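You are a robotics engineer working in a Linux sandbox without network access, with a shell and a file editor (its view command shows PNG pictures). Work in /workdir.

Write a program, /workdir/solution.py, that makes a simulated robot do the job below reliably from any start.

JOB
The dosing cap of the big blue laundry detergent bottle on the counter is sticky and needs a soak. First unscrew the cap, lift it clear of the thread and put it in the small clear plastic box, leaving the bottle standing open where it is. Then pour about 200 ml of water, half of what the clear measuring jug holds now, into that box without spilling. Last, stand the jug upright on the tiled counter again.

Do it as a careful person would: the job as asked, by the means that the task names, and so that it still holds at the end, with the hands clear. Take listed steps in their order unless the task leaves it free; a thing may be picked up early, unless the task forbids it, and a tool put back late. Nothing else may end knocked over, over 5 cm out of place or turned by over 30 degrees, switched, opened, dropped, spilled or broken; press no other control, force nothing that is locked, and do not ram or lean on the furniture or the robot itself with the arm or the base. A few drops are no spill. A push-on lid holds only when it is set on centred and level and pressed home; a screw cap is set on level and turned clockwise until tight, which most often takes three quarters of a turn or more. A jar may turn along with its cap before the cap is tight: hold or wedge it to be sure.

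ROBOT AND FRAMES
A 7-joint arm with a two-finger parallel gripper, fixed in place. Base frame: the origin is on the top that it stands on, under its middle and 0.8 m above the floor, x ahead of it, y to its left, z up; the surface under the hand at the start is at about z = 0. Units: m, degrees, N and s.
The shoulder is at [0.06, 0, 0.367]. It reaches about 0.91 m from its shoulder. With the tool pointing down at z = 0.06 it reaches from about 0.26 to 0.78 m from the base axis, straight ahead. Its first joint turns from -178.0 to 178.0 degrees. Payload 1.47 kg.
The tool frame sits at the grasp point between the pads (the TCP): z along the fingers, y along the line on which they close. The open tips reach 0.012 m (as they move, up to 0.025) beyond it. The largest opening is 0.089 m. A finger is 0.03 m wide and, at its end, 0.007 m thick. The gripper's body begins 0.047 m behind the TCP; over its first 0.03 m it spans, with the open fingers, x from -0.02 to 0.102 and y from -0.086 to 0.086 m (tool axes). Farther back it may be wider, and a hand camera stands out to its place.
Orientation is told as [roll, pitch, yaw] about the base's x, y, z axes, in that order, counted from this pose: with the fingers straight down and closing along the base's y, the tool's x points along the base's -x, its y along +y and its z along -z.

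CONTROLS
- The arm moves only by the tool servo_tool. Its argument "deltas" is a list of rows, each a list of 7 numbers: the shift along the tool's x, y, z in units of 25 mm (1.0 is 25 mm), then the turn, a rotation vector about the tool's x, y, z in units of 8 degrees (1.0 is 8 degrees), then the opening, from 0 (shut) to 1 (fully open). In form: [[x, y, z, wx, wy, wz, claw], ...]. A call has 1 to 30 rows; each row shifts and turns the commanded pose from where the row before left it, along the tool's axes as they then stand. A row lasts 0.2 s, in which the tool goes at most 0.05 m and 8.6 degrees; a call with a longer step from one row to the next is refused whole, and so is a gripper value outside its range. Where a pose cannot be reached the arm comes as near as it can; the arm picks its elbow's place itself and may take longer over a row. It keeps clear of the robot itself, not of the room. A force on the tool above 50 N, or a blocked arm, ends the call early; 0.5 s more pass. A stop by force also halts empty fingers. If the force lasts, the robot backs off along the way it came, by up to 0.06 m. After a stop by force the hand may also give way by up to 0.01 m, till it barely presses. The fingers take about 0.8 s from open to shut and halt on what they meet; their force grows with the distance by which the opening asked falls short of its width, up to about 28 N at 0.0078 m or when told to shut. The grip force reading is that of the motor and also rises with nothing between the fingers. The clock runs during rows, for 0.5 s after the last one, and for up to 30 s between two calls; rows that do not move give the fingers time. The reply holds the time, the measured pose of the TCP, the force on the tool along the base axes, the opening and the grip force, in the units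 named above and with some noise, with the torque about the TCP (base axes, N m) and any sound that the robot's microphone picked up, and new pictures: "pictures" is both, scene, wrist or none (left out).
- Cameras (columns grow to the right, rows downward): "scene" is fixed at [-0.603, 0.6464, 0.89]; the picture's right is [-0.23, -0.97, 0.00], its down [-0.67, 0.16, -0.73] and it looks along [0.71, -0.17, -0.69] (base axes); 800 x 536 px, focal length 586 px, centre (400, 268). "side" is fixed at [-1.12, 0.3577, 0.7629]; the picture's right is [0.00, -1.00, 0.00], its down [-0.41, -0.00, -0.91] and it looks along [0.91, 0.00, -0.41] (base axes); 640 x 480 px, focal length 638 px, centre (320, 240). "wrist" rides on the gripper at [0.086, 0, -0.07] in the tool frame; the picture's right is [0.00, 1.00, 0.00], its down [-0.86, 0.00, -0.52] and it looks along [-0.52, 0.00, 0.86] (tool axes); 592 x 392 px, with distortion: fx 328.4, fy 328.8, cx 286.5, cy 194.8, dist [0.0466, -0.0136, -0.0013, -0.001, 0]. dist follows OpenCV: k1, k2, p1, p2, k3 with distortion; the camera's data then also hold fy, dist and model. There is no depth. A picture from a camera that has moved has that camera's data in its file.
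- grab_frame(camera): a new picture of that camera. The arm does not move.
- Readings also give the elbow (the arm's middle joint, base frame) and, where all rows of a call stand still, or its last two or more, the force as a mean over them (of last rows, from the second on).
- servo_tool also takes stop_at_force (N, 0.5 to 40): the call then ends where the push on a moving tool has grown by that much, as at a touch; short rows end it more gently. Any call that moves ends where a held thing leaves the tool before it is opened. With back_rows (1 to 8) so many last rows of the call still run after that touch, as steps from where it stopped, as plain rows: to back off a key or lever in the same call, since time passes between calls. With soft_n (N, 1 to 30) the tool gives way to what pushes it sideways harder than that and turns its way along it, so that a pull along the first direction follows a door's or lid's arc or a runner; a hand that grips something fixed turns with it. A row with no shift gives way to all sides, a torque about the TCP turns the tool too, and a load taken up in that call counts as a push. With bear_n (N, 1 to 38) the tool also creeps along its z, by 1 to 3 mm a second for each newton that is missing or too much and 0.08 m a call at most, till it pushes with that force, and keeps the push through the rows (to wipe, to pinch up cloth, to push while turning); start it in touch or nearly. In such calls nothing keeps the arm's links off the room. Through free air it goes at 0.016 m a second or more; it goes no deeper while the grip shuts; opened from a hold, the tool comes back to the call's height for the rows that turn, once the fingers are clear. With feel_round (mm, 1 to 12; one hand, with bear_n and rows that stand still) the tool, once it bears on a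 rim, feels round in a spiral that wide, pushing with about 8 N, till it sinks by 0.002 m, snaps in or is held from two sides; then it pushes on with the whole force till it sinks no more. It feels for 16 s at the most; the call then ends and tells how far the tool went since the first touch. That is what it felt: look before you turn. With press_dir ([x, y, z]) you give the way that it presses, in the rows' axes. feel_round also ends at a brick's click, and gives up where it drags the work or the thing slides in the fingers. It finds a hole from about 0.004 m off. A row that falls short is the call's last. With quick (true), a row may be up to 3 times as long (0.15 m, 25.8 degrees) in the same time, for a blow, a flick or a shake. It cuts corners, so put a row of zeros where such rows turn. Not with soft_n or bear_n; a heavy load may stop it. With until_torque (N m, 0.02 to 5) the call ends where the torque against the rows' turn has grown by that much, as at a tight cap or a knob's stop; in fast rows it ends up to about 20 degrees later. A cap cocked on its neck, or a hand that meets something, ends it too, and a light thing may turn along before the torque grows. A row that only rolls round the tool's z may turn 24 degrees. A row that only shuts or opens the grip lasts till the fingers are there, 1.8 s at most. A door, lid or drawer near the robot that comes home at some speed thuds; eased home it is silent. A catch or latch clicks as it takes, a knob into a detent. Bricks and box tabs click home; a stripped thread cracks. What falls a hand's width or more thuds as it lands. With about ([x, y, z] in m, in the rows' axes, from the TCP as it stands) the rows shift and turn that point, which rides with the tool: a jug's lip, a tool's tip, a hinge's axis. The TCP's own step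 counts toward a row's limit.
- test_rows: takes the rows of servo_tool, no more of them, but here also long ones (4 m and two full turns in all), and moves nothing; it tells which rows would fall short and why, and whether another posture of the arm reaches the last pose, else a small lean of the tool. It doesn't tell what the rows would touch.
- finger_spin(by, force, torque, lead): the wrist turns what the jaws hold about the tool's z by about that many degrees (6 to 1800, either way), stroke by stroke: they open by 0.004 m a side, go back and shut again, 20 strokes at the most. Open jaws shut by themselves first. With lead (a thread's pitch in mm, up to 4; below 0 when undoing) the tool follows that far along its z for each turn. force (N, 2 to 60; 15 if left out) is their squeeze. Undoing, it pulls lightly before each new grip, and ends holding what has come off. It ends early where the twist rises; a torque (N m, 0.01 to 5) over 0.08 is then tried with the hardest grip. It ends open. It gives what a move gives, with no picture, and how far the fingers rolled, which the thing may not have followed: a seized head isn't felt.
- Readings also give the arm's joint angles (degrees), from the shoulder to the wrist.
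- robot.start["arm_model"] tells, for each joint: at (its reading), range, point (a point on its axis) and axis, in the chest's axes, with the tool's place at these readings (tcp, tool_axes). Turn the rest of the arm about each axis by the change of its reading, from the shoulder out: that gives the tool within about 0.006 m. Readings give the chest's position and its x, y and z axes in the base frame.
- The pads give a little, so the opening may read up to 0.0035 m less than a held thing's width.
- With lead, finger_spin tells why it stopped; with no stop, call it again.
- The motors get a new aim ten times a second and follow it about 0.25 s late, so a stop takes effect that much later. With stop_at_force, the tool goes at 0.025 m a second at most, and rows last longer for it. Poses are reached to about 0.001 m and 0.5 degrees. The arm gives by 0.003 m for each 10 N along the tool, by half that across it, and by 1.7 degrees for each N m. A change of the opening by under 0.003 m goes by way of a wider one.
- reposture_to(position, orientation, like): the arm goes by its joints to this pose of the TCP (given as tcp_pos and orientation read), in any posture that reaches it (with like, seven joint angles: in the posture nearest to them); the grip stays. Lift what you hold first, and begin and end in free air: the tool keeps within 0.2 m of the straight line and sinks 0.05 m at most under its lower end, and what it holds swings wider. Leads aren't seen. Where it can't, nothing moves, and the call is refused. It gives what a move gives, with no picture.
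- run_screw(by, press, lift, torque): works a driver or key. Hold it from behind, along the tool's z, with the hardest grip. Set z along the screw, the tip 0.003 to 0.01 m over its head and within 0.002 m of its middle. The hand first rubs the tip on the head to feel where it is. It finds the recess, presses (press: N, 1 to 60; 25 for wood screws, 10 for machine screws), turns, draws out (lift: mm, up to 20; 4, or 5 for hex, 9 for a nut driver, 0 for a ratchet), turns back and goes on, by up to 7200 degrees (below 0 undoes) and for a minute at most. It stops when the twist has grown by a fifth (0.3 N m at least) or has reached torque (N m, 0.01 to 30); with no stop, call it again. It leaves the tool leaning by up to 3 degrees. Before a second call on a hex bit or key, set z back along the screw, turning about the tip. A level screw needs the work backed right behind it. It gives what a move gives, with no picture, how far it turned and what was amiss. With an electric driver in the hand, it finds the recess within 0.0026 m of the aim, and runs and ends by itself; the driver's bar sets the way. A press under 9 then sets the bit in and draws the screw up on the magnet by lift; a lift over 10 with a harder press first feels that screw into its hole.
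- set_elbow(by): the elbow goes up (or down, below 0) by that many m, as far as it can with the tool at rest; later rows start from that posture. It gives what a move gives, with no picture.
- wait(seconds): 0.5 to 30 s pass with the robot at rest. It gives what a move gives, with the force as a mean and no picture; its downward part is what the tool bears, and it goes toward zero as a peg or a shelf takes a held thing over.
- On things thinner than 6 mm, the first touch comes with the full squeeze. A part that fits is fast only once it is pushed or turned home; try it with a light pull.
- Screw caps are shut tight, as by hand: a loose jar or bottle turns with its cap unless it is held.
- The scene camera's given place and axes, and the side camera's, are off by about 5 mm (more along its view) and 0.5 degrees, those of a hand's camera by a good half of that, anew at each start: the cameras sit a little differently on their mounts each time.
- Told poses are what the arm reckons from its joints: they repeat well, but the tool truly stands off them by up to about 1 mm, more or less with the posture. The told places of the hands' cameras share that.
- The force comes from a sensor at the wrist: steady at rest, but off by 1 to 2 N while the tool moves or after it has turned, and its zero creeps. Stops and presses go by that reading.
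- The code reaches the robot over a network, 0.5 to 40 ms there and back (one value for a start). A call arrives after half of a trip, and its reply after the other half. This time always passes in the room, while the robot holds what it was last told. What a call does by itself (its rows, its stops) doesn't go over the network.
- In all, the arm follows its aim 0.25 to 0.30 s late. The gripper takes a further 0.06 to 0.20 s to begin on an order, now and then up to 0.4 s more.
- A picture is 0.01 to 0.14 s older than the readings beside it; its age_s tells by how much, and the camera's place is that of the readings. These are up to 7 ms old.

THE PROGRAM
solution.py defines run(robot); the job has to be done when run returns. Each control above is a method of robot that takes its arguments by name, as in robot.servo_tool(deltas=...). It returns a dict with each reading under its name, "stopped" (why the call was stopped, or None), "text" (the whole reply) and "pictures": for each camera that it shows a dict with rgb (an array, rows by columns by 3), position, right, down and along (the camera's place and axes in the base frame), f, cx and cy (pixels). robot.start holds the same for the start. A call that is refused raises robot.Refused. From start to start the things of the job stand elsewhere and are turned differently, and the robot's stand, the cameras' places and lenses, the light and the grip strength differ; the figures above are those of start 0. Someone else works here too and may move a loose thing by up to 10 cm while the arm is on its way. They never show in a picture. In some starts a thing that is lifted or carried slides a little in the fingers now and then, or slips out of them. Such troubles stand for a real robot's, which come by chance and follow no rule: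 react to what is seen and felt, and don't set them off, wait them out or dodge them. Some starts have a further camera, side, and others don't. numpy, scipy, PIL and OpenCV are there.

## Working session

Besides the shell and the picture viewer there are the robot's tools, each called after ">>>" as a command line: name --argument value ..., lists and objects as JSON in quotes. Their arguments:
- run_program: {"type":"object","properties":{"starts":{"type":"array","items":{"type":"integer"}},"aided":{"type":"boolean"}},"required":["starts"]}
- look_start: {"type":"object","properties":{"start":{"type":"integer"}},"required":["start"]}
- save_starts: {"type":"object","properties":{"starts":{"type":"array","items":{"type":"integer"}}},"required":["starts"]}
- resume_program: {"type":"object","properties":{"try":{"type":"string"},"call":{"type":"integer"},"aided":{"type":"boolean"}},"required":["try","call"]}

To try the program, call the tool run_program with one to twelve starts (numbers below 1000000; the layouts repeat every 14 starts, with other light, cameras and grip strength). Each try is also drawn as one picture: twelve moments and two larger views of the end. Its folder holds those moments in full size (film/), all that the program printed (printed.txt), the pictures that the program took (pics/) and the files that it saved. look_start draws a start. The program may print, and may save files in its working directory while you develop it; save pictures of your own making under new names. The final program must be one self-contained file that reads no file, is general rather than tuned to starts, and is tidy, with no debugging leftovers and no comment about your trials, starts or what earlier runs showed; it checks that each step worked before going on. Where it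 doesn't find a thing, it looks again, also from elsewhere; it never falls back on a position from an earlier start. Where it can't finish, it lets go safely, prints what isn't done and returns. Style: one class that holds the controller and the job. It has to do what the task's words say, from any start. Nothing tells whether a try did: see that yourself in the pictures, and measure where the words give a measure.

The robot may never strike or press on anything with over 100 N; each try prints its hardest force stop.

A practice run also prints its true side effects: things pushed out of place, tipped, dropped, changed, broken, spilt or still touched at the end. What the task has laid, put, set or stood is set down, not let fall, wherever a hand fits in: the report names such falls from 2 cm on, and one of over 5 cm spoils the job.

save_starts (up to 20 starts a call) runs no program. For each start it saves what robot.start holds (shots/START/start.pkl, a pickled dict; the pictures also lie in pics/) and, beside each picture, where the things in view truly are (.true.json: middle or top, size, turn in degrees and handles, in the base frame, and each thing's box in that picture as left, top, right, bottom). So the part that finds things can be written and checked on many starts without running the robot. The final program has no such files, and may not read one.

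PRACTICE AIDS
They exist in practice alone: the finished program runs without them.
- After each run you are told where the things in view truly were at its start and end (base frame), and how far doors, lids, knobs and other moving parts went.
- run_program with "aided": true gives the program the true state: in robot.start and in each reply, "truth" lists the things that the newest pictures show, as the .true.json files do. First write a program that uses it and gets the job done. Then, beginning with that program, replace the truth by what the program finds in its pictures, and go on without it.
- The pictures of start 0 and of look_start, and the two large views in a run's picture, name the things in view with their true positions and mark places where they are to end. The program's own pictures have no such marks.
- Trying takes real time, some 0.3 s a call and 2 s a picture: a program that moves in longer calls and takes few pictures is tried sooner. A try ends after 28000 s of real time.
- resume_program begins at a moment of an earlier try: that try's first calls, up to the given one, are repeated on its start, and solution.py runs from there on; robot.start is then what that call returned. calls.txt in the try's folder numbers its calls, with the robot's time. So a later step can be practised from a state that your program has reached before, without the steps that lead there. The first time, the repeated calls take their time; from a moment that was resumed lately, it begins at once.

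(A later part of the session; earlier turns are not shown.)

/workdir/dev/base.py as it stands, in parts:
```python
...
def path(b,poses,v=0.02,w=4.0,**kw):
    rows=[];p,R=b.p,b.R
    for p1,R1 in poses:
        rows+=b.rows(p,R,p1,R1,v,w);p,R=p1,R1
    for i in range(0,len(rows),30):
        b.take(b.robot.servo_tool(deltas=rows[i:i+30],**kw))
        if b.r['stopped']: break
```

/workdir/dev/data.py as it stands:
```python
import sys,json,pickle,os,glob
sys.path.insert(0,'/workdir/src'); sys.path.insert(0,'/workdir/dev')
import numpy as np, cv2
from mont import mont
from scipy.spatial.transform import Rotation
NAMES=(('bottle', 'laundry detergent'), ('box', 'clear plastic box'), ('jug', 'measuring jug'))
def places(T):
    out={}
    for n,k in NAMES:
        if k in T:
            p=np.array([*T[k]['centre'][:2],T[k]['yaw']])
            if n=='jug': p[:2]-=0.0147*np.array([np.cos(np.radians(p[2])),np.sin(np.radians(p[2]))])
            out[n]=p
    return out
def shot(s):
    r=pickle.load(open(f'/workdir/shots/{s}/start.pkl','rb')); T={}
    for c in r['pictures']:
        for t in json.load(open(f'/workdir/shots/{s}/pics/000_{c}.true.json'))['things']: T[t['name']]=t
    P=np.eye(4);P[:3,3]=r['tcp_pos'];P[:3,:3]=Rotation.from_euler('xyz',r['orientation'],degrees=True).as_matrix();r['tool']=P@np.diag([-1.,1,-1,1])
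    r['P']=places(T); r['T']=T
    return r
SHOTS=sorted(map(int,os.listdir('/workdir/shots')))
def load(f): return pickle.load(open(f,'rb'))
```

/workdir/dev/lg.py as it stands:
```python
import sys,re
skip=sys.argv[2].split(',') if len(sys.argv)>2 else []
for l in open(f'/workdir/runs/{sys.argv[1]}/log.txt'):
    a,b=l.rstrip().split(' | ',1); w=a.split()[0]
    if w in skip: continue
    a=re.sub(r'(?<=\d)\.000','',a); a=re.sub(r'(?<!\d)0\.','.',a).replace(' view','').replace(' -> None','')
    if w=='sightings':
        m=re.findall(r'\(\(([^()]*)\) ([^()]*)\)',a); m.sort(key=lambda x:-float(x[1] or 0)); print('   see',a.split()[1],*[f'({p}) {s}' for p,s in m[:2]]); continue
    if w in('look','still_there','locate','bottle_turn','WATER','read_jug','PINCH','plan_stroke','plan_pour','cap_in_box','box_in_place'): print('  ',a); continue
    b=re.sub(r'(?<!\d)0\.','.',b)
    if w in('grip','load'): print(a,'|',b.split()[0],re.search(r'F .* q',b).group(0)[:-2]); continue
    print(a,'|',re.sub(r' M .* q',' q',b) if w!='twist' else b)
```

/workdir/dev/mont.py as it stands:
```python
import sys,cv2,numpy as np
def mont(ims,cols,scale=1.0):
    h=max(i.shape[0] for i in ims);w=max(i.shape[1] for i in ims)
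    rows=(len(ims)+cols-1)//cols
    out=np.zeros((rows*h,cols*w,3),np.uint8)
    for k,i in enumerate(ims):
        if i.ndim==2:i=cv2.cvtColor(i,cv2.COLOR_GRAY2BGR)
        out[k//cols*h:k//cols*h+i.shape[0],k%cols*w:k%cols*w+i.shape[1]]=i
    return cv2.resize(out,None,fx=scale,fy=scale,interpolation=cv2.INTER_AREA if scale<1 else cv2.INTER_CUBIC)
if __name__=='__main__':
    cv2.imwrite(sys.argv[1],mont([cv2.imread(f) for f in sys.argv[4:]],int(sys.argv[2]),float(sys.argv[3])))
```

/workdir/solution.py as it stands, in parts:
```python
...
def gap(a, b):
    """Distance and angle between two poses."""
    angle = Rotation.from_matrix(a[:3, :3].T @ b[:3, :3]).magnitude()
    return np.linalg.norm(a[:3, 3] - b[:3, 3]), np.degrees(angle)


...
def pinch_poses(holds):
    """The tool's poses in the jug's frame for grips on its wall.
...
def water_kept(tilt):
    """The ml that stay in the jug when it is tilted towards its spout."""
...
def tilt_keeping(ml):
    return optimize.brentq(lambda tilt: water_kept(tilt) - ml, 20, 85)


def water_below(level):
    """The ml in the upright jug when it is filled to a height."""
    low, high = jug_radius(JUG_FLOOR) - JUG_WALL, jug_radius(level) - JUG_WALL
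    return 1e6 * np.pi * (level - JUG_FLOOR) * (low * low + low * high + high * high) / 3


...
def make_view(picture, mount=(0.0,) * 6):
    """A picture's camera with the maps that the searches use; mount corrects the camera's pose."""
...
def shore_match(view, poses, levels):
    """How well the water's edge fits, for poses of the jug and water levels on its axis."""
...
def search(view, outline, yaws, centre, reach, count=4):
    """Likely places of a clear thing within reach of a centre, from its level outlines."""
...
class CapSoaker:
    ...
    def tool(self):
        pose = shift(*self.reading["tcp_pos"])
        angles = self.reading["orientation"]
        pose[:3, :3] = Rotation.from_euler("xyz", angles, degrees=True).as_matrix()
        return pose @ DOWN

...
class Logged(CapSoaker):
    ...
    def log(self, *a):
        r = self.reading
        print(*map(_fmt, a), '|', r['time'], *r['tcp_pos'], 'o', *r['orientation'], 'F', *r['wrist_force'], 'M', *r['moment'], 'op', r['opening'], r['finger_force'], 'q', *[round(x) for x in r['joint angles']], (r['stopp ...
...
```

>>> run_program --starts '[312,313,314,315,316,317,318,319,320,321,322,323]'

```text
start 312: the program ran to its end; ended at 310 s after 144 calls; force stops 0; side effects: none; picture: runs/033_start312/film.png
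truly, at the start (base frame, m): laundry detergent middle [0.363, 0.414, 0.142], turned -22.0 degrees; lid middle [0.363, 0.414, 0.267], turned -22.0 degrees; clear plastic box middle [0.66, 0.169, 0.03], turned -123.0 degrees; measuring jug middle [0.24, 0.227, 0.073], turned -117.0 degrees; tiled counter top [0.382, -0.028, 0.0], turned -135.0 degrees
truly, at the end (base frame, m): laundry detergent middle [0.365, 0.415, 0.142], turned -18.0 degrees; lid middle [0.678, 0.158, 0.028], turned -43.0 degrees; clear plastic box middle [0.661, 0.169, 0.03], turned -123.0 degrees; measuring jug middle [0.241, 0.227, 0.073], turned -109.0 degrees; tiled counter top [0.382, -0.028, 0.0], turned -135.0 degrees
truly, parts that move: right insole toe turns from -75 (shut) to 75 (open) degrees: -0 at the start, -0 to -0 on the way, -0 at the end; right insole heel turns from -75 (shut) to 75 (open) degrees: 0 at the start, 0 to 0 on the way, 0 at the end
Done: the cap soaks in about 190 ml and the jug stands again.

start 313: the program ran to its end; ended at 272 s after 123 calls; force stops 0; side effects: none; picture: runs/033_start313/film.png
truly, at the start (base frame, m): laundry detergent middle [0.133, 0.345, 0.142], turned 59.0 degrees; lid middle [0.133, 0.345, 0.267], turned 59.0 degrees; clear plastic box middle [0.347, 0.186, 0.03], turned -78.0 degrees; measuring jug middle [0.089, -0.228, 0.073], turned 108.0 degrees; tiled counter top [0.29, -0.15, 0.0], turned -90.0 degrees; spray head middle [0.469, 0.483, 0.305], turned to 0.0 degrees (shut -25.0, open 30.0); tap gooseneck middle [0.567, 0.494, 0.404], turned to 0.0 degrees (shut -20.0, open 15.0); bottle cap middle [0.642, 0.017, 0.319], turned -125.0 degrees; bottle cap middle [0.554, -0.024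, 0.229], turned -140.0 degrees; tap spout middle [0.66, 0.505, 0.303], turned to 0.0 degrees (shut -70.0, open 70.0); tap lever middle [0.66, 0.473, 0.212], turned to 0.0 degrees (shut 0.0, open 90.0); green basin middle [0.551, 0.225, 0.04], turned -90.0 degrees; big water bottle middle [0.642, 0.017, 0.162], turned -125.0 degrees; shoe soap bottle middle [0.554, -0.024, 0.117], turned -140.0 degrees; clear lid middle [0.346, 0.191, 0.003], turned -78.0 degrees; horsehair brush middle [0.564, 0.073, 0.019], turned -137.0 degrees
truly, at the end (base frame, m): laundry detergent middle [0.134, 0.347, 0.142], turned 68.0 degrees; lid middle [0.367, 0.19, 0.028], turned 61.0 degrees; clear plastic box middle [0.348, 0.186, 0.03], turned -78.0 degrees; measuring jug middle [0.087, -0.229, 0.073], turned 111.0 degrees; tiled counter top [0.29, -0.15, 0.0], turned -90.0 degrees; right insole heel middle [0.181, -0.219, 0.003], turned to 0.0 degrees (shut -75.0, open 75.0); shoelace middle [0.233, -0.341, 0.002]
truly, parts that move: spray head turns from -25 (shut) to 30 (open) degrees: 0 at the start, 0 to 0 on the way, 0 at the end; tap gooseneck turns from -20 (shut) to 15 (open) degrees: 0 at the start, 0 to 0 on the way, 0 at the end; tap spout turns from -70 (shut) to 70 (open) degrees: 0 at the start, 0 to 0 on the way, 0 at the end; tap lever turns from 0 (shut) to 90 (open) degrees: 0 at the start, 0 to 0 on the way, 0 at the end; tile cleaner bottle trigger turns from 0 (shut) to 20 (open) degrees: -0 at the start, -0 to -0 on the way, -0 at the end; right insole toe turns from -75 (shut) to 75 (open) degrees: -0 at the start, -0 to -0 on the way, -0 at the end; right insole heel turns from -75 (shut) to 75 (open) degrees: 0 at the start, 0 to 0 on the way, 0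 at the end; dial turns from 0 (shut) to 355 (open) degrees: 0 at the start, 0 to 0 on the way, 0 at the end
Done: the cap soaks in about 208 ml and the jug stands again.

start 314: the program ran to its end; ended at 353 s after 197 calls; force stops 0; side effects: none; picture: runs/033_start314/film.png
truly, at the start (base frame, m): laundry detergent middle [0.012, -0.219, 0.142], turned 144.0 degrees; lid middle [0.012, -0.219, 0.267], turned 144.0 degrees; clear plastic box middle [0.347, -0.314, 0.03], turned -78.0 degrees; measuring jug middle [0.036, -0.62, 0.073], turned 32.0 degrees; tiled counter top [0.29, -0.65, 0.0], turned -90.0 degrees
truly, at the end (base frame, m): laundry detergent middle [0.011, -0.22, 0.142], turned 170.0 degrees; lid middle [0.366, -0.311, 0.028], turned 28.0 degrees; clear plastic box middle [0.347, -0.314, 0.03], turned -78.0 degrees; measuring jug middle [0.034, -0.62, 0.073], turned 35.0 degrees; tiled counter top [0.29, -0.65, 0.0], turned -90.0 degrees; right insole heel middle [0.181, -0.719, 0.003], turned to 0.0 degrees (shut -75.0, open 75.0)
truly, parts that move: spray head turns from -25 (shut) to 30 (open) degrees: 0 at the start, 0 to 0 on the way, 0 at the end; tap gooseneck turns from -20 (shut) to 15 (open) degrees: 0 at the start, 0 to 0 on the way, 0 at the end; tap lever turns from 0 (shut) to 90 (open) degrees: 0 at the start, 0 to 0 on the way, 0 at the end; tap spout turns from -70 (shut) to 70 (open) degrees: 0 at the start, 0 to 0 on the way, 0 at the end; right insole toe turns from -75 (shut) to 75 (open) degrees: -0 at the start, -0 to -0 on the way, -0 at the end; right insole heel turns from -75 (shut) to 75 (open) degrees: 0 at the start, 0 to 0 on the way, 0 at the end
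Looking again: the cap slipped out of the hand.
Looking again: the cap was not found.
Done: the cap soaks in about 180 ml and the jug stands again.

start 315: the program ran to its end; ended at 245 s after 114 calls; force stops 0; side effects: none; picture: runs/033_start315/film.png
truly, at the start (base frame, m): laundry detergent middle [-0.002, 0.526, 0.142], turned 64.0 degrees; lid middle [-0.002, 0.526, 0.267], turned 64.0 degrees; clear plastic box middle [0.347, 0.286, 0.03], turned -78.0 degrees; measuring jug middle [0.269, 0.113, 0.073], turned -11.0 degrees; tiled counter top [0.29, -0.05, 0.0], turned -90.0 degrees
truly, at the end (base frame, m): laundry detergent middle [-0.001, 0.527, 0.142], turned 68.0 degrees; lid middle [0.367, 0.294, 0.028], turned -132.0 degrees; clear plastic box middle [0.348, 0.286, 0.03], turned -78.0 degrees; measuring jug middle [0.269, 0.115, 0.073], turned -7.0 degrees; tiled counter top [0.29, -0.05, 0.0], turned -90.0 degrees; bottle cap middle [0.554, 0.076, 0.229], turned -140.0 degrees; bottle cap middle [0.642, 0.117, 0.319], turned -125.0 degrees; shoe soap bottle middle [0.554, 0.076, 0.117], turned -140.0 degrees; soft white brush middle [0.482, 0.022, 0.018], turned -122.0 degrees; right insole middle [0.287, -0.114, 0.005], turned 2.0 degrees; big water bottle middle [0.642, 0.117, 0.162], turned -125.0 degrees
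truly, parts that move: spray head turns from -25 (shut) to 30 (open) degrees: 0 at the start, 0 to 0 on the way, 0 at the end; tap gooseneck turns from -20 (shut) to 15 (open) degrees: 0 at the start, 0 to 0 on the way, 0 at the end; tap spout turns from -70 (shut) to 70 (open) degrees: 0 at the start, 0 to 0 on the way, 0 at the end; tap lever turns from 0 (shut) to 90 (open) degrees: 0 at the start, 0 to 0 on the way, 0 at the end; right insole toe turns from -75 (shut) to 75 (open) degrees: -0 at the start, -0 to -0 on the way, -0 at the end; right insole heel turns from -75 (shut) to 75 (open) degrees: 0 at the start, 0 to 0 on the way, 0 at the end
Done: the cap soaks in about 204 ml and the jug stands again.

start 316: the program ran to its end; ended at 315 s after 151 calls; force stops 0; side effects: none; picture: runs/033_start316/film.png
truly, at the start (base frame, m): laundry detergent middle [0.315, 0.147, 0.142], turned 125.0 degrees; lid middle [0.315, 0.147, 0.267], turned 124.0 degrees; clear plastic box middle [0.313, 0.347, 0.03], turned 12.0 degrees; measuring jug middle [0.692, 0.031, 0.073], turned -95.0 degrees; tiled counter top [0.65, 0.29, 0.0], turned 0.0 degrees
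truly, at the end (base frame, m): laundry detergent middle [0.315, 0.147, 0.142], turned 132.0 degrees; lid middle [0.309, 0.364, 0.028], turned 87.0 degrees; clear plastic box middle [0.314, 0.348, 0.03], turned 12.0 degrees; measuring jug middle [0.695, 0.032, 0.073], turned -91.0 degrees; tiled counter top [0.65, 0.29, 0.0], turned 0.0 degrees; right insole heel middle [0.719, 0.181, 0.003], turned to 0.0 degrees (shut -75.0, open 75.0)
truly, parts that move: spray head turns from -25 (shut) to 30 (open) degrees: 0 at the start, 0 to 0 on the way, 0 at the end; tap gooseneck turns from -20 (shut) to 15 (open) degrees: 0 at the start, 0 to 0 on the way, 0 at the end; tap spout turns from -70 (shut) to 70 (open) degrees: 0 at the start, 0 to 0 on the way, 0 at the end; tap lever turns from 0 (shut) to 90 (open) degrees: 0 at the start, 0 to 0 on the way, 0 at the end; right insole toe turns from -75 (shut) to 75 (open) degrees: -0 at the start, -0 to -0 on the way, -0 at the end; right insole heel turns from -75 (shut) to 75 (open) degrees: 0 at the start, 0 to 0 on the way, 0 at the end; dial turns from 0 (shut) to 355 (open) degrees: 0 at the start, 0 to 0 on the way, 0 at the end
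Done: the cap soaks in about 226 ml and the jug stands again.

start 317: the program ran to its end; ended at 204 s after 101 calls; force stops 0; side effects: none; picture: runs/033_start317/film.png
truly, at the start (base frame, m): laundry detergent middle [0.379, 0.057, 0.142], turned 95.0 degrees; lid middle [0.379, 0.057, 0.267], turned 95.0 degrees; clear plastic box middle [0.313, 0.347, 0.03], turned 12.0 degrees; measuring jug middle [0.538, 0.245, 0.073], turned -72.0 degrees; tiled counter top [0.65, 0.29, 0.0], turned 0.0 degrees; bottle cap middle [0.524, 0.554, 0.229], turned -50.0 degrees; bottle cap middle [0.483, 0.642, 0.319], turned -35.0 degrees; spray head middle [0.017, 0.469, 0.305], turned to 0.0 degrees (shut -25.0, open 30.0); clear lid middle [0.309, 0.346, 0.003], turned 12.0 degrees; shoe soap bottle middle [0.524, 0.554, 0.117], turned -50.0 degrees; tap gooseneck middle [0.006, 0.566, 0.404], turned to 0.0 degrees (shut -20.0, open 15.0); big water bottle middle [0.483, 0.642, 0.162], turned -35.0 degrees
truly, at the end (base frame, m): laundry detergent middle [0.376, 0.058, 0.142], turned 101.0 degrees; lid middle [0.31, 0.364, 0.028], turned 74.0 degrees; clear plastic box middle [0.314, 0.348, 0.03], turned 12.0 degrees; measuring jug middle [0.54, 0.245, 0.073], turned -67.0 degrees; tiled counter top [0.65, 0.29, 0.0], turned 0.0 degrees; bottle cap middle [0.524, 0.554, 0.229], turned -50.0 degrees; bottle cap middle [0.483, 0.642, 0.319], turned -35.0 degrees; shoe soap bottle middle [0.524, 0.554, 0.117], turned -50.0 degrees
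truly, parts that move: spray head turns from -25 (shut) to 30 (open) degrees: 0 at the start, 0 to 0 on the way, 0 at the end; tap gooseneck turns from -20 (shut) to 15 (open) degrees: 0 at the start, 0 to 0 on the way, 0 at the end; tap spout turns from -70 (shut) to 70 (open) degrees: 0 at the start, 0 to 0 on the way, 0 at the end; tap lever turns from 0 (shut) to 90 (open) degrees: 0 at the start, 0 to 0 on the way, 0 at the end; right insole toe turns from -75 (shut) to 75 (open) degrees: -0 at the start, -0 to -0 on the way, -0 at the end; right insole heel turns from -75 (shut) to 75 (open) degrees: 0 at the start, 0 to 0 on the way, 0 at the end
Done: the cap soaks in about 206 ml and the jug stands again.

start 318: the program ran to its end; ended at 264 s after 125 calls; force stops 0; side effects: none; picture: runs/033_start318/film.png
truly, at the start (base frame, m): laundry detergent middle [0.581, 0.513, 0.142], turned 39.0 degrees; lid middle [0.581, 0.513, 0.267], turned 39.0 degrees; clear plastic box middle [0.66, 0.169, 0.03], turned -123.0 degrees; measuring jug middle [0.217, 0.141, 0.073], turned 6.0 degrees; tiled counter top [0.382, -0.028, 0.0], turned -135.0 degrees; right insole heel middle [0.256, 0.0, 0.003], turned to 0.0 degrees (shut -75.0, open 75.0); shoelace middle [0.207, -0.123, 0.002]; right insole middle [0.334, -0.072, 0.005], turned -43.0 degrees; shoelace middle [0.104, -0.224, 0.002]; right insole toe middle [0.408, -0.135, 0.002], turned to -0.0 degrees (shut -75.0, open 75.0); sponge middle [0.272, -0.293, 0.016]; dial middle [0.191, -0.332, 0.048], turned to 0.0 degrees (shut 0.0, open 355.0); kitchen timer middle [0.191, -0.332, 0.017], turned -145.0 degrees; yellow-green cloth middle [0.444, -0.243, 0.007], its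 own corners [[0.466, -0.126, 0.001], [0.324, -0.253, 0.001], [0.424, -0.358, 0.001], [0.563, -0.225, 0.005]], 70% lying open; tile cleaner bottle trigger middle [0.312, -0.391, 0.225], turned to -0.0 degrees (shut 0.0, open 20.0)
truly, at the end (base frame, m): laundry detergent middle [0.578, 0.515, 0.142], turned 47.0 degrees; lid middle [0.678, 0.157, 0.028], turned -14.0 degrees; clear plastic box middle [0.661, 0.169, 0.03], turned -123.0 degrees; measuring jug middle [0.217, 0.141, 0.073], turned 8.0 degrees; tiled counter top [0.382, -0.028, 0.0], turned -135.0 degrees; right insole heel middle [0.256, 0.0, 0.003], turned to 0.0 degrees (shut -75.0, open 75.0); right insole middle [0.334, -0.072, 0.005], turned -43.0 degrees
truly, parts that move: right insole heel turns from -75 (shut) to 75 (open) degrees: 0 at the start, 0 to 0 on the way, 0 at the end; right insole toe turns from -75 (shut) to 75 (open) degrees: -0 at the start, -0 to -0 on the way, -0 at the end; dial turns from 0 (shut) to 355 (open) degrees: 0 at the start, 0 to 0 on the way, 0 at the end; tile cleaner bottle trigger turns from 0 (shut) to 20 (open) degrees: -0 at the start, -0 to -0 on the way, -0 at the end; spray head turns from -25 (shut) to 30 (open) degrees: 0 at the start, 0 to 0 on the way, 0 at the end; tap gooseneck turns from -20 (shut) to 15 (open) degrees: 0 at the start, 0 to 0 on the way, 0 at the end; tap lever turns from 0 (shut) to 90 (open) degrees: 0 at the start, 0 to 0 on the way, 0 at the end
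Done: the cap soaks in about 201 ml and the jug stands again.

start 319: the program ran to its end; ended at 224 s after 112 calls; force stops 0; side effects: none; picture: runs/033_start319/film.png
truly, at the start (base frame, m): laundry detergent middle [0.553, -0.039, 0.142], turned -96.0 degrees; lid middle [0.553, -0.039, 0.267], turned -96.0 degrees; clear plastic box middle [0.437, -0.297, 0.03], turned -168.0 degrees; measuring jug middle [0.205, -0.251, 0.073], turned 171.0 degrees; tiled counter top [0.1, -0.24, 0.0], turned -180.0 degrees
truly, at the end (base frame, m): laundry detergent middle [0.553, -0.037, 0.142], turned -94.0 degrees; lid middle [0.444, -0.315, 0.028], turned -100.0 degrees; clear plastic box middle [0.437, -0.298, 0.03], turned -168.0 degrees; measuring jug middle [0.205, -0.25, 0.073], turned 171.0 degrees; tiled counter top [0.1, -0.24, 0.0], turned -180.0 degrees; bottle cap middle [0.226, -0.504, 0.229], turned 130.0 degrees; bottle cap middle [0.267, -0.592, 0.319], turned 145.0 degrees; shoe soap bottle middle [0.226, -0.504, 0.117], turned 130.0 degrees; clear lid middle [0.441, -0.296, 0.002], turned -168.0 degrees
truly, parts that move: spray head turns from -25 (shut) to 30 (open) degrees: 0 at the start, 0 to 0 on the way, 0 at the end; tap gooseneck turns from -20 (shut) to 15 (open) degrees: 0 at the start, 0 to 0 on the way, 0 at the end; tap spout turns from -70 (shut) to 70 (open) degrees: 0 at the start, 0 to 0 on the way, 0 at the end; tap lever turns from 0 (shut) to 90 (open) degrees: 0 at the start, 0 to 0 on the way, 0 at the end; right insole toe turns from -75 (shut) to 75 (open) degrees: -0 at the start, -0 to -0 on the way, -0 at the end; right insole heel turns from -75 (shut) to 75 (open) degrees: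 0 at the start, 0 to 0 on the way, 0 at the end; tile cleaner bottle trigger turns from 0 (shut) to 20 (open) degrees: -0 at the start, -0 to -0 on the way, -0 at the end
Done: the cap soaks in about 200 ml and the jug stands again.

start 320: the program ran to its end; ended at 209 s after 103 calls; force stops 0; side effects: none; picture: runs/033_start320/film.png
truly, at the start (base frame, m): laundry detergent middle [0.497, 0.038, 0.142], turned -171.0 degrees; lid middle [0.497, 0.038, 0.267], turned -171.0 degrees; clear plastic box middle [0.313, 0.347, 0.03], turned 12.0 degrees; measuring jug middle [0.461, 0.173, 0.073], turned 1.0 degrees; tiled counter top [0.65, 0.29, 0.0], turned 0.0 degrees; bottle cap middle [0.524, 0.554, 0.229], turned -50.0 degrees; bottle cap middle [0.483, 0.642, 0.319], turned -35.0 degrees; spray head middle [0.017, 0.469, 0.305], turned to 0.0 degrees (shut -25.0, open 30.0); clear lid middle [0.309, 0.346, 0.003], turned 12.0 degrees; tap gooseneck middle [0.006, 0.566, 0.404], turned to 0.0 degrees (shut -20.0, open 15.0)
truly, at the end (base frame, m): laundry detergent middle [0.497, 0.036, 0.142], turned -170.0 degrees; lid middle [0.308, 0.365, 0.028], turned 174.0 degrees; clear plastic box middle [0.314, 0.347, 0.03], turned 12.0 degrees; measuring jug middle [0.46, 0.172, 0.073], turned -6.0 degrees; tiled counter top [0.65, 0.29, 0.0], turned 0.0 degrees; bottle cap middle [0.524, 0.554, 0.229], turned -50.0 degrees; clear lid middle [0.309, 0.346, 0.002], turned 12.0 degrees
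truly, parts that move: spray head turns from -25 (shut) to 30 (open) degrees: 0 at the start, 0 to 0 on the way, 0 at the end; tap gooseneck turns from -20 (shut) to 15 (open) degrees: 0 at the start, 0 to 0 on the way, 0 at the end; tap spout turns from -70 (shut) to 70 (open) degrees: 0 at the start, 0 to 0 on the way, 0 at the end; right insole heel turns from -75 (shut) to 75 (open) degrees: 0 at the start, 0 to 0 on the way, 0 at the end; tap lever turns from 0 (shut) to 90 (open) degrees: 0 at the start, 0 to 0 on the way, 0 at the end; right insole toe turns from -75 (shut) to 75 (open) degrees: -0 at the start, -0 to -0 on the way, -0 at the end
Done: the cap soaks in about 197 ml and the jug stands again.

start 321: the program ran to its end; ended at 217 s after 105 calls; force stops 0; side effects: none; picture: runs/033_start321/film.png
truly, at the start (base frame, m): laundry detergent middle [0.439, 0.032, 0.142], turned -21.0 degrees; lid middle [0.439, 0.032, 0.267], turned -21.0 degrees; clear plastic box middle [0.313, 0.347, 0.03], turned 12.0 degrees; measuring jug middle [0.723, 0.04, 0.073], turned -21.0 degrees; tiled counter top [0.65, 0.29, 0.0], turned 0.0 degrees
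truly, at the end (base frame, m): laundry detergent middle [0.439, 0.032, 0.142], turned -20.0 degrees; lid middle [0.311, 0.366, 0.028], turned -38.0 degrees; clear plastic box middle [0.314, 0.347, 0.03], turned 12.0 degrees; measuring jug middle [0.722, 0.041, 0.073], turned -21.0 degrees; tiled counter top [0.65, 0.29, 0.0], turned 0.0 degrees; right insole heel middle [0.719, 0.181, 0.003], turned to 0.0 degrees (shut -75.0, open 75.0)
truly, parts that move: spray head turns from -25 (shut) to 30 (open) degrees: 0 at the start, 0 to 0 on the way, 0 at the end; tap gooseneck turns from -20 (shut) to 15 (open) degrees: 0 at the start, 0 to 0 on the way, 0 at the end; right insole heel turns from -75 (shut) to 75 (open) degrees: 0 at the start, 0 to 0 on the way, 0 at the end; tap spout turns from -70 (shut) to 70 (open) degrees: 0 at the start, 0 to 0 on the way, 0 at the end; tap lever turns from 0 (shut) to 90 (open) degrees: 0 at the start, 0 to 0 on the way, 0 at the end; right insole toe turns from -75 (shut) to 75 (open) degrees: -0 at the start, -0 to -0 on the way, -0 at the end
Done: the cap soaks in about 200 ml and the jug stands again.

start 322: the program ran to its end; ended at 206 s after 109 calls; force stops 0; side effects: none; picture: runs/033_start322/film.png
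truly, at the start (base frame, m): laundry detergent middle [0.08, 0.755, 0.142], turned 124.0 degrees; lid middle [0.08, 0.755, 0.267], turned 124.0 degrees; clear plastic box middle [0.297, 0.586, 0.03], turned -78.0 degrees; measuring jug middle [0.169, 0.389, 0.073], turned -78.0 degrees; tiled counter top [0.24, 0.25, 0.0], turned -90.0 degrees
truly, at the end (base frame, m): laundry detergent middle [0.08, 0.755, 0.142], turned 126.0 degrees; lid middle [0.316, 0.593, 0.028], turned 75.0 degrees; clear plastic box middle [0.297, 0.587, 0.03], turned -78.0 degrees; measuring jug middle [0.17, 0.387, 0.073], turned -74.0 degrees; tiled counter top [0.24, 0.25, 0.0], turned -90.0 degrees; bottle cap middle [0.504, 0.376, 0.229], turned -140.0 degrees; bottle cap middle [0.592, 0.417, 0.319], turned -125.0 degrees; right insole heel middle [0.131, 0.181, 0.003], turned to 0.0 degrees (shut -75.0, open 75.0); right insole middle [0.237, 0.186, 0.005], turned 2.0 degrees
truly, parts that move: spray head turns from -25 (shut) to 30 (open) degrees: 0 at the start, 0 to 0 on the way, 0 at the end; tap gooseneck turns from -20 (shut) to 15 (open) degrees: 0 at the start, 0 to 0 on the way, 0 at the end; right insole toe turns from -75 (shut) to 75 (open) degrees: -0 at the start, -0 to -0 on the way, -0 at the end; tap lever turns from 0 (shut) to 90 (open) degrees: 0 at the start, 0 to 0 on the way, 0 at the end; right insole heel turns from -75 (shut) to 75 (open) degrees: 0 at the start, 0 to 0 on the way, 0 at the end
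Done: the cap soaks in about 195 ml and the jug stands again.

start 323: the program ran to its end; ended at 213 s after 106 calls; force stops 0; side effects: none; picture: runs/033_start323/film.png
truly, at the start (base frame, m): laundry detergent middle [0.669, 0.053, 0.142], turned 139.0 degrees; lid middle [0.669, 0.053, 0.267], turned 139.0 degrees; clear plastic box middle [0.436, -0.297, 0.03], turned -168.0 degrees; measuring jug middle [0.209, -0.229, 0.073], turned 30.0 degrees; tiled counter top [0.1, -0.24, 0.0], turned 180.0 degrees
truly, at the end (base frame, m): laundry detergent middle [0.669, 0.053, 0.142], turned 140.0 degrees; lid middle [0.442, -0.315, 0.028], turned 124.0 degrees; clear plastic box middle [0.437, -0.298, 0.03], turned -168.0 degrees; measuring jug middle [0.21, -0.228, 0.073], turned 29.0 degrees; tiled counter top [0.1, -0.24, 0.0], turned 180.0 degrees; bottle cap middle [0.226, -0.504, 0.229], turned 130.0 degrees; bottle cap middle [0.267, -0.592, 0.319], turned 145.0 degrees; shoe soap bottle middle [0.226, -0.504, 0.117], turned 130.0 degrees
truly, parts that move: spray head turns from -25 (shut) to 30 (open) degrees: 0 at the start, 0 to 0 on the way, 0 at the end; tap gooseneck turns from -20 (shut) to 15 (open) degrees: 0 at the start, 0 to 0 on the way, 0 at the end; tap spout turns from -70 (shut) to 70 (open) degrees: 0 at the start, 0 to 0 on the way, 0 at the end; tap lever turns from 0 (shut) to 90 (open) degrees: 0 at the start, 0 to 0 on the way, 0 at the end; right insole toe turns from -75 (shut) to 75 (open) degrees: -0 at the start, -0 to -0 on the way, -0 at the end; right insole heel turns from -75 (shut) to 75 (open) degrees: 0 at the start, 0 to 0 on the way, 0 at the end
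Done: the cap soaks in about 202 ml and the jug stands again.
```

```bash
cd /workdir && python dev/lg.py 033_start314 look,reposture,grip | sed '/plan_pour/,$d' | grep -v "see cap$\|see box\|see jug\|twist 0\|460)) .040\|still_there" | cut -c1-150 | tail -n +8 | head -50; for s in 314 316; do grep -h "^WATER\|^load\|^PINCH\|^plan_pour" runs/033_start$s/log.txt | cut -d'|' -f1 | sed 's/PINCH \(\S*\) ([^ ]* [^ ]* \([^ ]*\) .*tilt/P \1 l\2 t/; s/plan_pour.*/\nPOUR/' | tr '\n' ' '; echo; done
```

```text
follow (T(.013 -.216 .400)) .040 8 -> True | 31.9 .0128 -.2162 .4003 o .0 .0 77.7 F -.1 -.2 .0 q -99 -53 -2 145 -2 87 2
   see bottle (.012 -.217 146) .932
follow (T(.012 -.217 .340)) .040 8 -> True | 36.2 .0116 -.2168 .3397 o .3 .0 -27.7 F .0 .0 .2 q -130 -57 20 155 17 81 86
   see bottle (.015 -.219 140) .964
follow (T(.015 -.219 .320)) .020 8 -> True | 38.1 .015 -.2189 .3199 o .3 .0 -27.1 F .2 .0 .1 q -129 -57 22 158 18 78 86
follow (T(.015 -.219 .275)) (stop_at_force 6) -> True | 40.4 .0145 -.2183 .2744 o .3 .1 -27.1 F -.1 -.2 .0 q -128 -56 25 165 21 70 86
   see bottle (.014 -.220 144) .888
   bottle_turn -> 4
twist 6 1 (bear_n 22) (soft_n 2) (press_dir (-.002 -.005 1)) | 47.4 .0136 -.2196 .2751 o .3 .1 -21.8 F .0 .7 22.9 M .2 .04 -.53 op .058 27.9 q -127 -5
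twist 18 3 (bear_n 22) (soft_n 3) (press_dir (-.002 -.005 1)) | 49.2 .0139 -.219 .2754 o .3 .1 -3.4 F 2.8 2.7 23.1 M -.09 .0 -.3 op .058 28.2 q -122 -
follow (T(.015 -.219 .275)) .040 8 -> True | 54.7 .0153 -.2173 .2741 o .1 .2 -26.9 F .2 .1 .0 q -126 -56 23 165 20 70 87
   see bottle (.016 -.220 148) .890
   bottle_turn -> 8
follow (T(.015 -.219 .277)) .040 8 -> True | 63.4 .014 -.2183 .2782 o .2 -.6 -176.8 F -4.7 -.8 1.1 q -93 -53 -8 165 -7 67 -98
follow (T(.015 -.219 .275)) .040 8 -> True | 71.5 .0154 -.2177 .2749 o .0 .2 -26.9 F .2 .0 -.2 q -142 -63 36 164 32 77 75
follow (T(.015 -.219 .277)) .040 8 -> True | 79.6 .0141 -.2175 .2768 o -.1 -.3 -176.5 F -4.4 .4 .5 q -95 -52 -7 165 -6 67 -100
follow (T(.015 -.219 .332)) (stop_at_force 5) -> False | 82.7 .0153 -.2175 .3322 o .0 -.1 -176.8 F .0 .1 -.3 q -94 -54 -6 157 -5 77 -100 stopped in ro
follow (T(.015 -.217 .400)) .040 8 -> True | 85.2 .0155 -.2175 .3997 o .0 -.1 -176.8 F .2 .0 -.2 q -93 -53 -5 145 -4 87 -100
follow (T(-.008 -.339 .468)) .040 8 -> True | 88.7 -.0077 -.3395 .467 o -.7 -2.0 -178.2 F .3 .0 -.1 q -92 -25 -6 118 -4 87 -99
follow (T(.348 -.315 .280)) .040 8 -> True | 93.2 .3483 -.3155 .28 o .0 10.0 132.2 F .1 -.2 -.1 q -48 -11 0 140 0 41 0
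   locate box .280 ->
follow (T(.348 -.316 .400)) .040 8 -> True | 95.6 .348 -.3158 .4005 o .0 10.0 132.2 F .0 -.2 -.3 q -47 -18 0 126 0 62 0
   see bottle (.012 -.214 160) .932
   locate bottle ->
   plan_stroke -> (0 -105 105)
follow (T(.012 -.214 .400)) .040 8 -> True | 153.2 .0119 -.2135 .4 o -.1 -.1 77.2 F .1 .0 .0 q -102 -53 -1 146 0 87 1
   see bottle (.012 -.215 156) .929
follow (T(.012 -.215 .340)) .040 8 -> True | 157.5 .0119 -.2149 .3402 o -.1 .2 -27.6 F .3 .2 .3 q -132 -59 21 155 18 82 85
   see bottle (.017 -.220 158) .966
follow (T(.017 -.220 .320)) .020 8 -> True | 159.4 .0172 -.2204 .3201 o .0 .2 -26.2 F .2 .2 .2 q -130 -58 23 158 19 78 85
follow (T(.017 -.220 .275)) (stop_at_force 6) -> True | 161.8 .0173 -.221 .2752 o .0 .2 -25.7 F .1 .2 .2 q -129 -56 26 164 23 70 84
   see bottle (.017 -.222 156) .903
   bottle_turn -> -2
twist 6 1 (bear_n 22) (soft_n 2) (press_dir (-.003 -0 1)) | 168.9 .0178 -.2208 .275 o .4 .7 -21.3 F .8 -1.1 21.2 M .08 .22 -.65 op .0568 27.1 q -127 -
twist 18 3 (bear_n 22) (soft_n 3) (press_dir (-.003 -0 1)) | 170.7 .0175 -.221 .2735 o .1 1.2 -3.4 F -.3 -1.4 23.0 M .01 .1 -.67 op .0568 26.8 q -122 
follow (T(.017 -.220 .275)) .040 8 -> True | 176.7 .0172 -.2189 .2742 o .1 .0 -25.9 F .2 -.1 .0 q -127 -56 24 165 21 70 85
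   see bottle (.019 -.221 172) .896
   bottle_turn -> 14
follow (T(.017 -.220 .275)) .040 8 -> True | 178.6 .0173 -.2189 .2741 o .1 .0 -12.1 F .3 .2 .1 q -124 -55 22 165 19 69 74
follow (T(.017 -.220 .275)) .040 8 -> True | 182.0 .017 -.2202 .2757 o -.1 .0 -25.9 F -2.5 -2.5 1.0 q -127 -56 24 165 21 70 85
twist 6 1 (bear_n 27) (soft_n 2) (press_dir (-0 .002 1)) | 189.7 .0165 -.2215 .2759 o -.1 .5 -20.2 F 4.0 .4 26.6 M .07 .12 -.08 op .0577 28.3 q -126 -
twist 18 3 (bear_n 27) (soft_n 3) (press_dir (-0 .002 1)) | 191.5 .0168 -.2204 .2756 o .2 .7 -2.5 F .2 3.4 27.9 M .06 .12 -.14 op .0577 27.9 q -121 -5
follow (T(.017 -.220 .275)) .040 8 -> True | 198.2 .0169 -.2203 .2755 o .0 .0 -25.9 F .2 .4 -.2 q -126 -55 23 165 20 69 87
   see bottle (.018 -.224 172) .897
   bottle_turn -> 14
follow (T(.017 -.220 .277)) .040 8 -> True | 206.8 .0159 -.2208 .2782 o .0 -.1 -175.9 F -4.5 .7 .3 q -94 -52 -7 165 -6 67 -100
follow (T(.017 -.220 .332)) (stop_at_force 5) -> True | 209.6 .0174 -.2204 .333 o .1 .0 -175.9 F .0 .1 -.3 q -94 -53 -6 157 -5 77 -100
follow (T(.017 -.220 .400)) .040 8 -> True | 211.1 .0173 -.2197 .4 o .0 .0 -176.0 F .1 -.2 -.2 q -93 -52 -5 145 -4 87 -100
follow (T(-.005 -.340 .468)) .040 8 -> True | 212.8 -.0057 -.34 .4683 o -.1 -1.7 -177.2 F -.1 .0 .0 q -92 -25 -6 118 -4 87 -100
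follow (T(.364 -.309 .234)) .040 8 -> True | 218.2 .3635 -.3088 .2336 o .1 -.2 101.8 F -.1 .3 -.2 q -46 1 1 133 0 47 33
WATER (396.315 0.050)   POUR load -> 0.030  load -> 5.450  P 0.484 l21.697 t 3.906  P 0.393 l22.117 t 41.925  load -> 5.820  load 3 -> 4.920  P 0.360 l21.933 t 61.227  load 5 -> 4.400  P 0.415 l21.923 t 64.109  P 0.437 l21.798 t 44.710  P 0.518 l21.524 t 0.974  WATER (216.761 0.047)  
WATER (393.121 0.045)   POUR load -> -0.060  load -> 5.370  P 0.497 l24.450 t 1.139  P 0.453 l25.334 t 42.947  load -> 5.280  load 3 -> 4.370  P 0.379 l26.415 t 62.787  load 5 -> 3.900  P 0.404 l26.451 t 64.962  P 0.456 l26.692 t 45.423  P 0.580 l24.980 t 1.702  WATER (220.999 0.041)   POUR load -> 0.020  load -> 3.820  P 0.556 l25.485 t 0.874  P 0.609 l22.921 t 39.726  load -> 3.480  load 3 -> 4.020  P 0.450 l22.203 t 61.830  load 5 -> 3.380  P 0.429 l23.095 t 66.813  P 0.580 l22.860 t 45.101  P 0.578 l19.692 t 3.381  WATER (167.583 0.039)  
```

```bash
cd /workdir/dev && cat > pf2.py <<'E'
from data import *
import re
sys.path.insert(0,'/workdir')
from solution import *
R=[]
for r in sorted(sum([glob.glob(f'../runs/{p}*') for p in sys.argv[1:]],[])):
    cur={}; prev=None; nom=None
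    for l in open(r+'/log.txt'):
        if l.startswith('plan_pour'): nom=np.array(list(map(float,re.search(r'-> \(\(([^)]*)\)',l).group(1).split()))); cur={}; loads=[]
        if l.startswith('look'): n=int(l.split()[1])
        if l.startswith('load') and nom is not None: loads.append(float(l.split('->')[1].split()[0]))
        if l.startswith('PINCH'):
            h=np.array(list(map(float,re.search(r'\(([^)]*)\)',l).group(1).split())))/(1,1000,1,1000,1,1); s=float(l.split()[1])
            if n not in cur or s>cur[n][0]: cur[n]=(s,float(l.split('tilt')[1].split()[0]),h,n)
        if l.startswith('read_jug'):
            ml=float(l.split()[2]); c=list(cur.values())
            if len(c)>=6 and min(x[0] for x in c)>.27:
                k=max(i for i,x in enumerate(c) if x[1]>55); tool=load(f'{r}/{c[k][3]:02d}_wrist.pkl')['tool']
                R.append(dict(r=r[8:],nom=nom,H=np.array([x[2] for x in c]),k=k,tool=tool,ml=ml,full=prev,loads=loads,tools=[load(f'{r}/{x[3]:02d}_wrist.pkl')['tool'] for x in c]))
            cur={}; prev=ml
pickle.dump(R,open('pours.pkl','wb'))
T=lambda tool,h:np.degrees(np.arccos((tool@np.linalg.inv(pinch_poses(h)))[2,2]))
def run(d,w0,gate):
    S=[d['nom']]*w0
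    for h in d['H'][:d['k']+1]:
        S=[s for s in S if abs(T(d['tool'],s)-T(d['tool'],h))<gate]+[h]
    return T(d['tool'],np.mean(S,0))
print(len(R),'full',np.mean([d['full'] for d in R if d['full']>350]),np.std([d['full'] for d in R if d['full']>350]))
for corr in (0,.5,1):
    e=np.array([tilt_keeping(d['ml']+corr*(400-d['full'])*(d['full']>350)) for d in R])
    print('corr',corr,'sd e',e.std().round(2),'mean left',np.mean([water_kept(x) for x in e]).round(1))
    for w0,gate in ((0,0),(0,1.5),(0,2.5),(1,1.5),(1,2.5),(2,2.5)):
        x=np.array([run(d,w0,gate) for d in R])-e; print('   ',w0,gate,'mean %.2f sd %.2f min %.2f max %.2f'%(x.mean(),x.std(),x.min(),x.max()))
x=np.array([T(d['tool'],d['H'][d['k']-1]) for d in R]); print('tool err',x.mean()-tilt_keeping(200)-2.7,x.std())
x=np.array([(d['loads'][2]-d['loads'][-1])/.00981-(d['full']-d['ml']) for d in R]); print('force',x.mean(),x.std())
for d in R:
    if d['r'][-3:] in('316','314','302','306'): print(d['r'],d['nom'][[0,2,5]],round(d['full']),round(d['ml']),'e',round(tilt_keeping(d['ml']),1),'nom',T(d['tool'],d['nom']).round(1),np.round([T(d['tool'],h) for h in d['H']],1),d['H'][:,4].round(1))
E
python pf2.py 021 022 023 024 025 028 033
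```

```text
56 full 393.5345660377359 5.893296372356602
corr 0 sd e 0.55 mean left 194.5
    0 0 mean 2.36 sd 0.49 min 1.11 max 4.00
    0 1.5 mean 2.48 sd 0.44 min 1.21 max 3.57
    0 2.5 mean 2.51 sd 0.47 min 1.21 max 3.86
    1 1.5 mean 2.52 sd 0.42 min 1.29 max 3.48
    1 2.5 mean 2.54 sd 0.44 min 1.29 max 3.86
    2 2.5 mean 2.57 sd 0.44 min 1.35 max 3.86
corr 0.5 sd e 0.55 mean left 197.6
    0 0 mean 2.52 sd 0.48 min 1.49 max 4.18
    0 1.5 mean 2.65 sd 0.42 min 1.59 max 3.75
    0 2.5 mean 2.67 sd 0.44 min 1.59 max 3.92
    1 1.5 mean 2.68 sd 0.39 min 1.68 max 3.80
    1 2.5 mean 2.71 sd 0.42 min 1.68 max 3.92
    2 2.5 mean 2.73 sd 0.42 min 1.73 max 3.92
corr 1 sd e 0.59 mean left 200.6
    0 0 mean 2.68 sd 0.51 min 1.87 max 4.35
    0 1.5 mean 2.81 sd 0.46 min 1.97 max 4.26
    0 2.5 mean 2.84 sd 0.47 min 1.97 max 4.26
    1 1.5 mean 2.85 sd 0.43 min 2.05 max 4.35
    1 2.5 mean 2.87 sd 0.46 min 2.05 max 4.35
    2 2.5 mean 2.89 sd 0.46 min 2.05 max 4.41
tool err -0.002690098990652423 0.2878104259722256
force -22.266668195718644 33.31927234031999
028_start302 [-92.  25.  90.] 391 210 e 61.5 nom 68.7 [64.7 64.5 64.6 64.3 64.1 64.1] [-0.6 -0.7 -0.8 -0.9 -1.3 -0.7]
028_start306 [ 52.  12. -90.] 399 185 e 62.9 nom 70.1 [69.6 64.7 64.9 65.1 65.  65.2] [-0.8 -1.2 -1.2 -1.  -1.1 -0.9]
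033_start314 [-92.  25.  90.] 396 217 e 61.2 nom 67.2 [63.8 64.2 64.1 64.1 64.  63.7] [-0.   0.1 -0.5 -0.3 -0.6 -0.3]
033_start316 [-92.  25.  90.] 393 221 e 61.0 nom 63.6 [62.9 63.8 64.9 65.  65.2 63.4] [-0.7 -1.5 -0.4 -0.3 -0.3 -0.6]
033_start316 [ 72.  25. -90.] 221 168 e 63.8 nom 68.8 [69.  66.5 65.7 66.8 66.5 63.6] [-0.5 -0.6 -1.4 -0.4 -0.6 -0.3]
```

```bash
cd /workdir/dev && cat > pf3.py <<'E'
from data import *
sys.path.insert(0,'/workdir')
import solution as S
from solution import *
from multiprocessing import Pool
R=[d for d in pickle.load(open('pours.pkl','rb')) if d['full']>350]
T=lambda tool,h:np.degrees(np.arccos((tool@np.linalg.inv(pinch_poses(h)))[2,2]))
g=tilt_keeping(200)+2.7
a=np.array([[T(d['tools'][2],d['H'][1])-(g-3),T(d['tools'][3],d['H'][2])-g] for d in R]); print('tool err',a.mean(0),a.std(0),np.corrcoef(a.T)[0,1])
def avg(d,w,gate):
    h=d['nom']
    for m,t in zip(d['H'][:d['k']+1],d['tools']):
        h=m if gap(pinch_poses(h),pinch_poses(m))[1]>gate[0] or abs(m[2]-h[2])>gate[1] else h+w*(m-h)
    return T(d['tool'],h)
e=np.array([tilt_keeping(d['ml']+.5*(400-d['full'])) for d in R])
for w in (1,.6,.5,.4,.3):
    print(w,[ '%.2f %.2f'%(x.mean(),x.std()) for gate in ((99,1.5),(99,2),(99,2.5),(4,2)) for x in [np.array([avg(d,w,gate) for d in R])-e]])
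x=np.array([avg(d,.4,(99,2)) for d in R])-e
import collections
G=collections.defaultdict(list)
for d,v in zip(R,x): G[tuple(map(int,d['nom'][[0,2,5]]))].append(v)
for k,v in sorted(G.items()): print(k,len(v),'%.2f %.2f'%(np.mean(v),np.std(v)))
E
python pf3.py
```

```text
tool err [-0.00677111 -0.05641803] [0.24127239 0.22241127] 0.5257050117653954
1 ['2.52 0.49', '2.52 0.49', '2.52 0.49', '2.52 0.49']
0.6 ['2.57 0.45', '2.57 0.45', '2.58 0.46', '2.57 0.45']
0.5 ['2.59 0.43', '2.59 0.43', '2.61 0.46', '2.59 0.43']
0.4 ['2.62 0.41', '2.62 0.41', '2.65 0.46', '2.62 0.41']
0.3 ['2.66 0.40', '2.66 0.40', '2.70 0.48', '2.66 0.39']
(-92, 25, 90) 10 2.94 0.37
(-52, 0, -90) 5 2.99 0.29
(52, 0, -90) 4 2.61 0.16
(52, 12, -90) 1 2.03 0.00
(72, 12, -90) 1 2.10 0.00
(72, 25, -90) 8 2.52 0.12
(92, 0, -90) 2 2.28 0.09
(92, 12, -90) 4 2.82 0.71
(92, 25, -90) 11 2.54 0.21
(107, 12, -90) 2 1.82 0.21
(107, 25, -90) 5 2.50 0.24
```

```bash
cd /workdir/dev && cat > pf4.py <<'E'
from data import *
sys.path.insert(0,'/workdir')
from solution import *
R=[d for d in pickle.load(open('pours.pkl','rb')) if d['full']>350]
out=[]
for d in R:
    ns=sorted(int(os.path.basename(p)[:-6]) for p in glob.glob(f"../runs/{d['r']}/*.pinch"))
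    P=[load(f"../runs/{d['r']}/{n:02d}_wrist.pkl") for n in ns]; row=[]
    for i in (0,-1):
        p=[p for p in P if np.allclose(p['tool'],d['tools'][i])][0]; v=make_view(p['pic'],p['mount'])
        jug=p['tool']@np.linalg.inv(pinch_poses(d['H'][i])); L=np.arange(.012,.065,.0001)
        s=shore_match(v,np.tile(jug,(len(L),1,1)),L); s=ndimage.gaussian_filter1d(s,3); row+=[water_below(L[s.argmax()]),s.max()]
    out.append(row+[d['full'],d['ml']])
o=np.array(out)
for name,x in (('full',o[:,0]-400),('left',o[:,2]-o[:,5]),('diff',o[:,0]-o[:,2]-o[:,4]+o[:,5])): print(name,np.percentile(x,(0,10,25,50,75,90,100)).round(0))
E
sed -i '1a import os' pf4.py; python pf4.py
```

```text
full [-39.  -9.  -4.   5.  16.  23.  39.]
left [-25.  -3.   3.  11.  18.  28.  51.]
diff [-49. -25. -10.   2.   9.  27.  48.]
```

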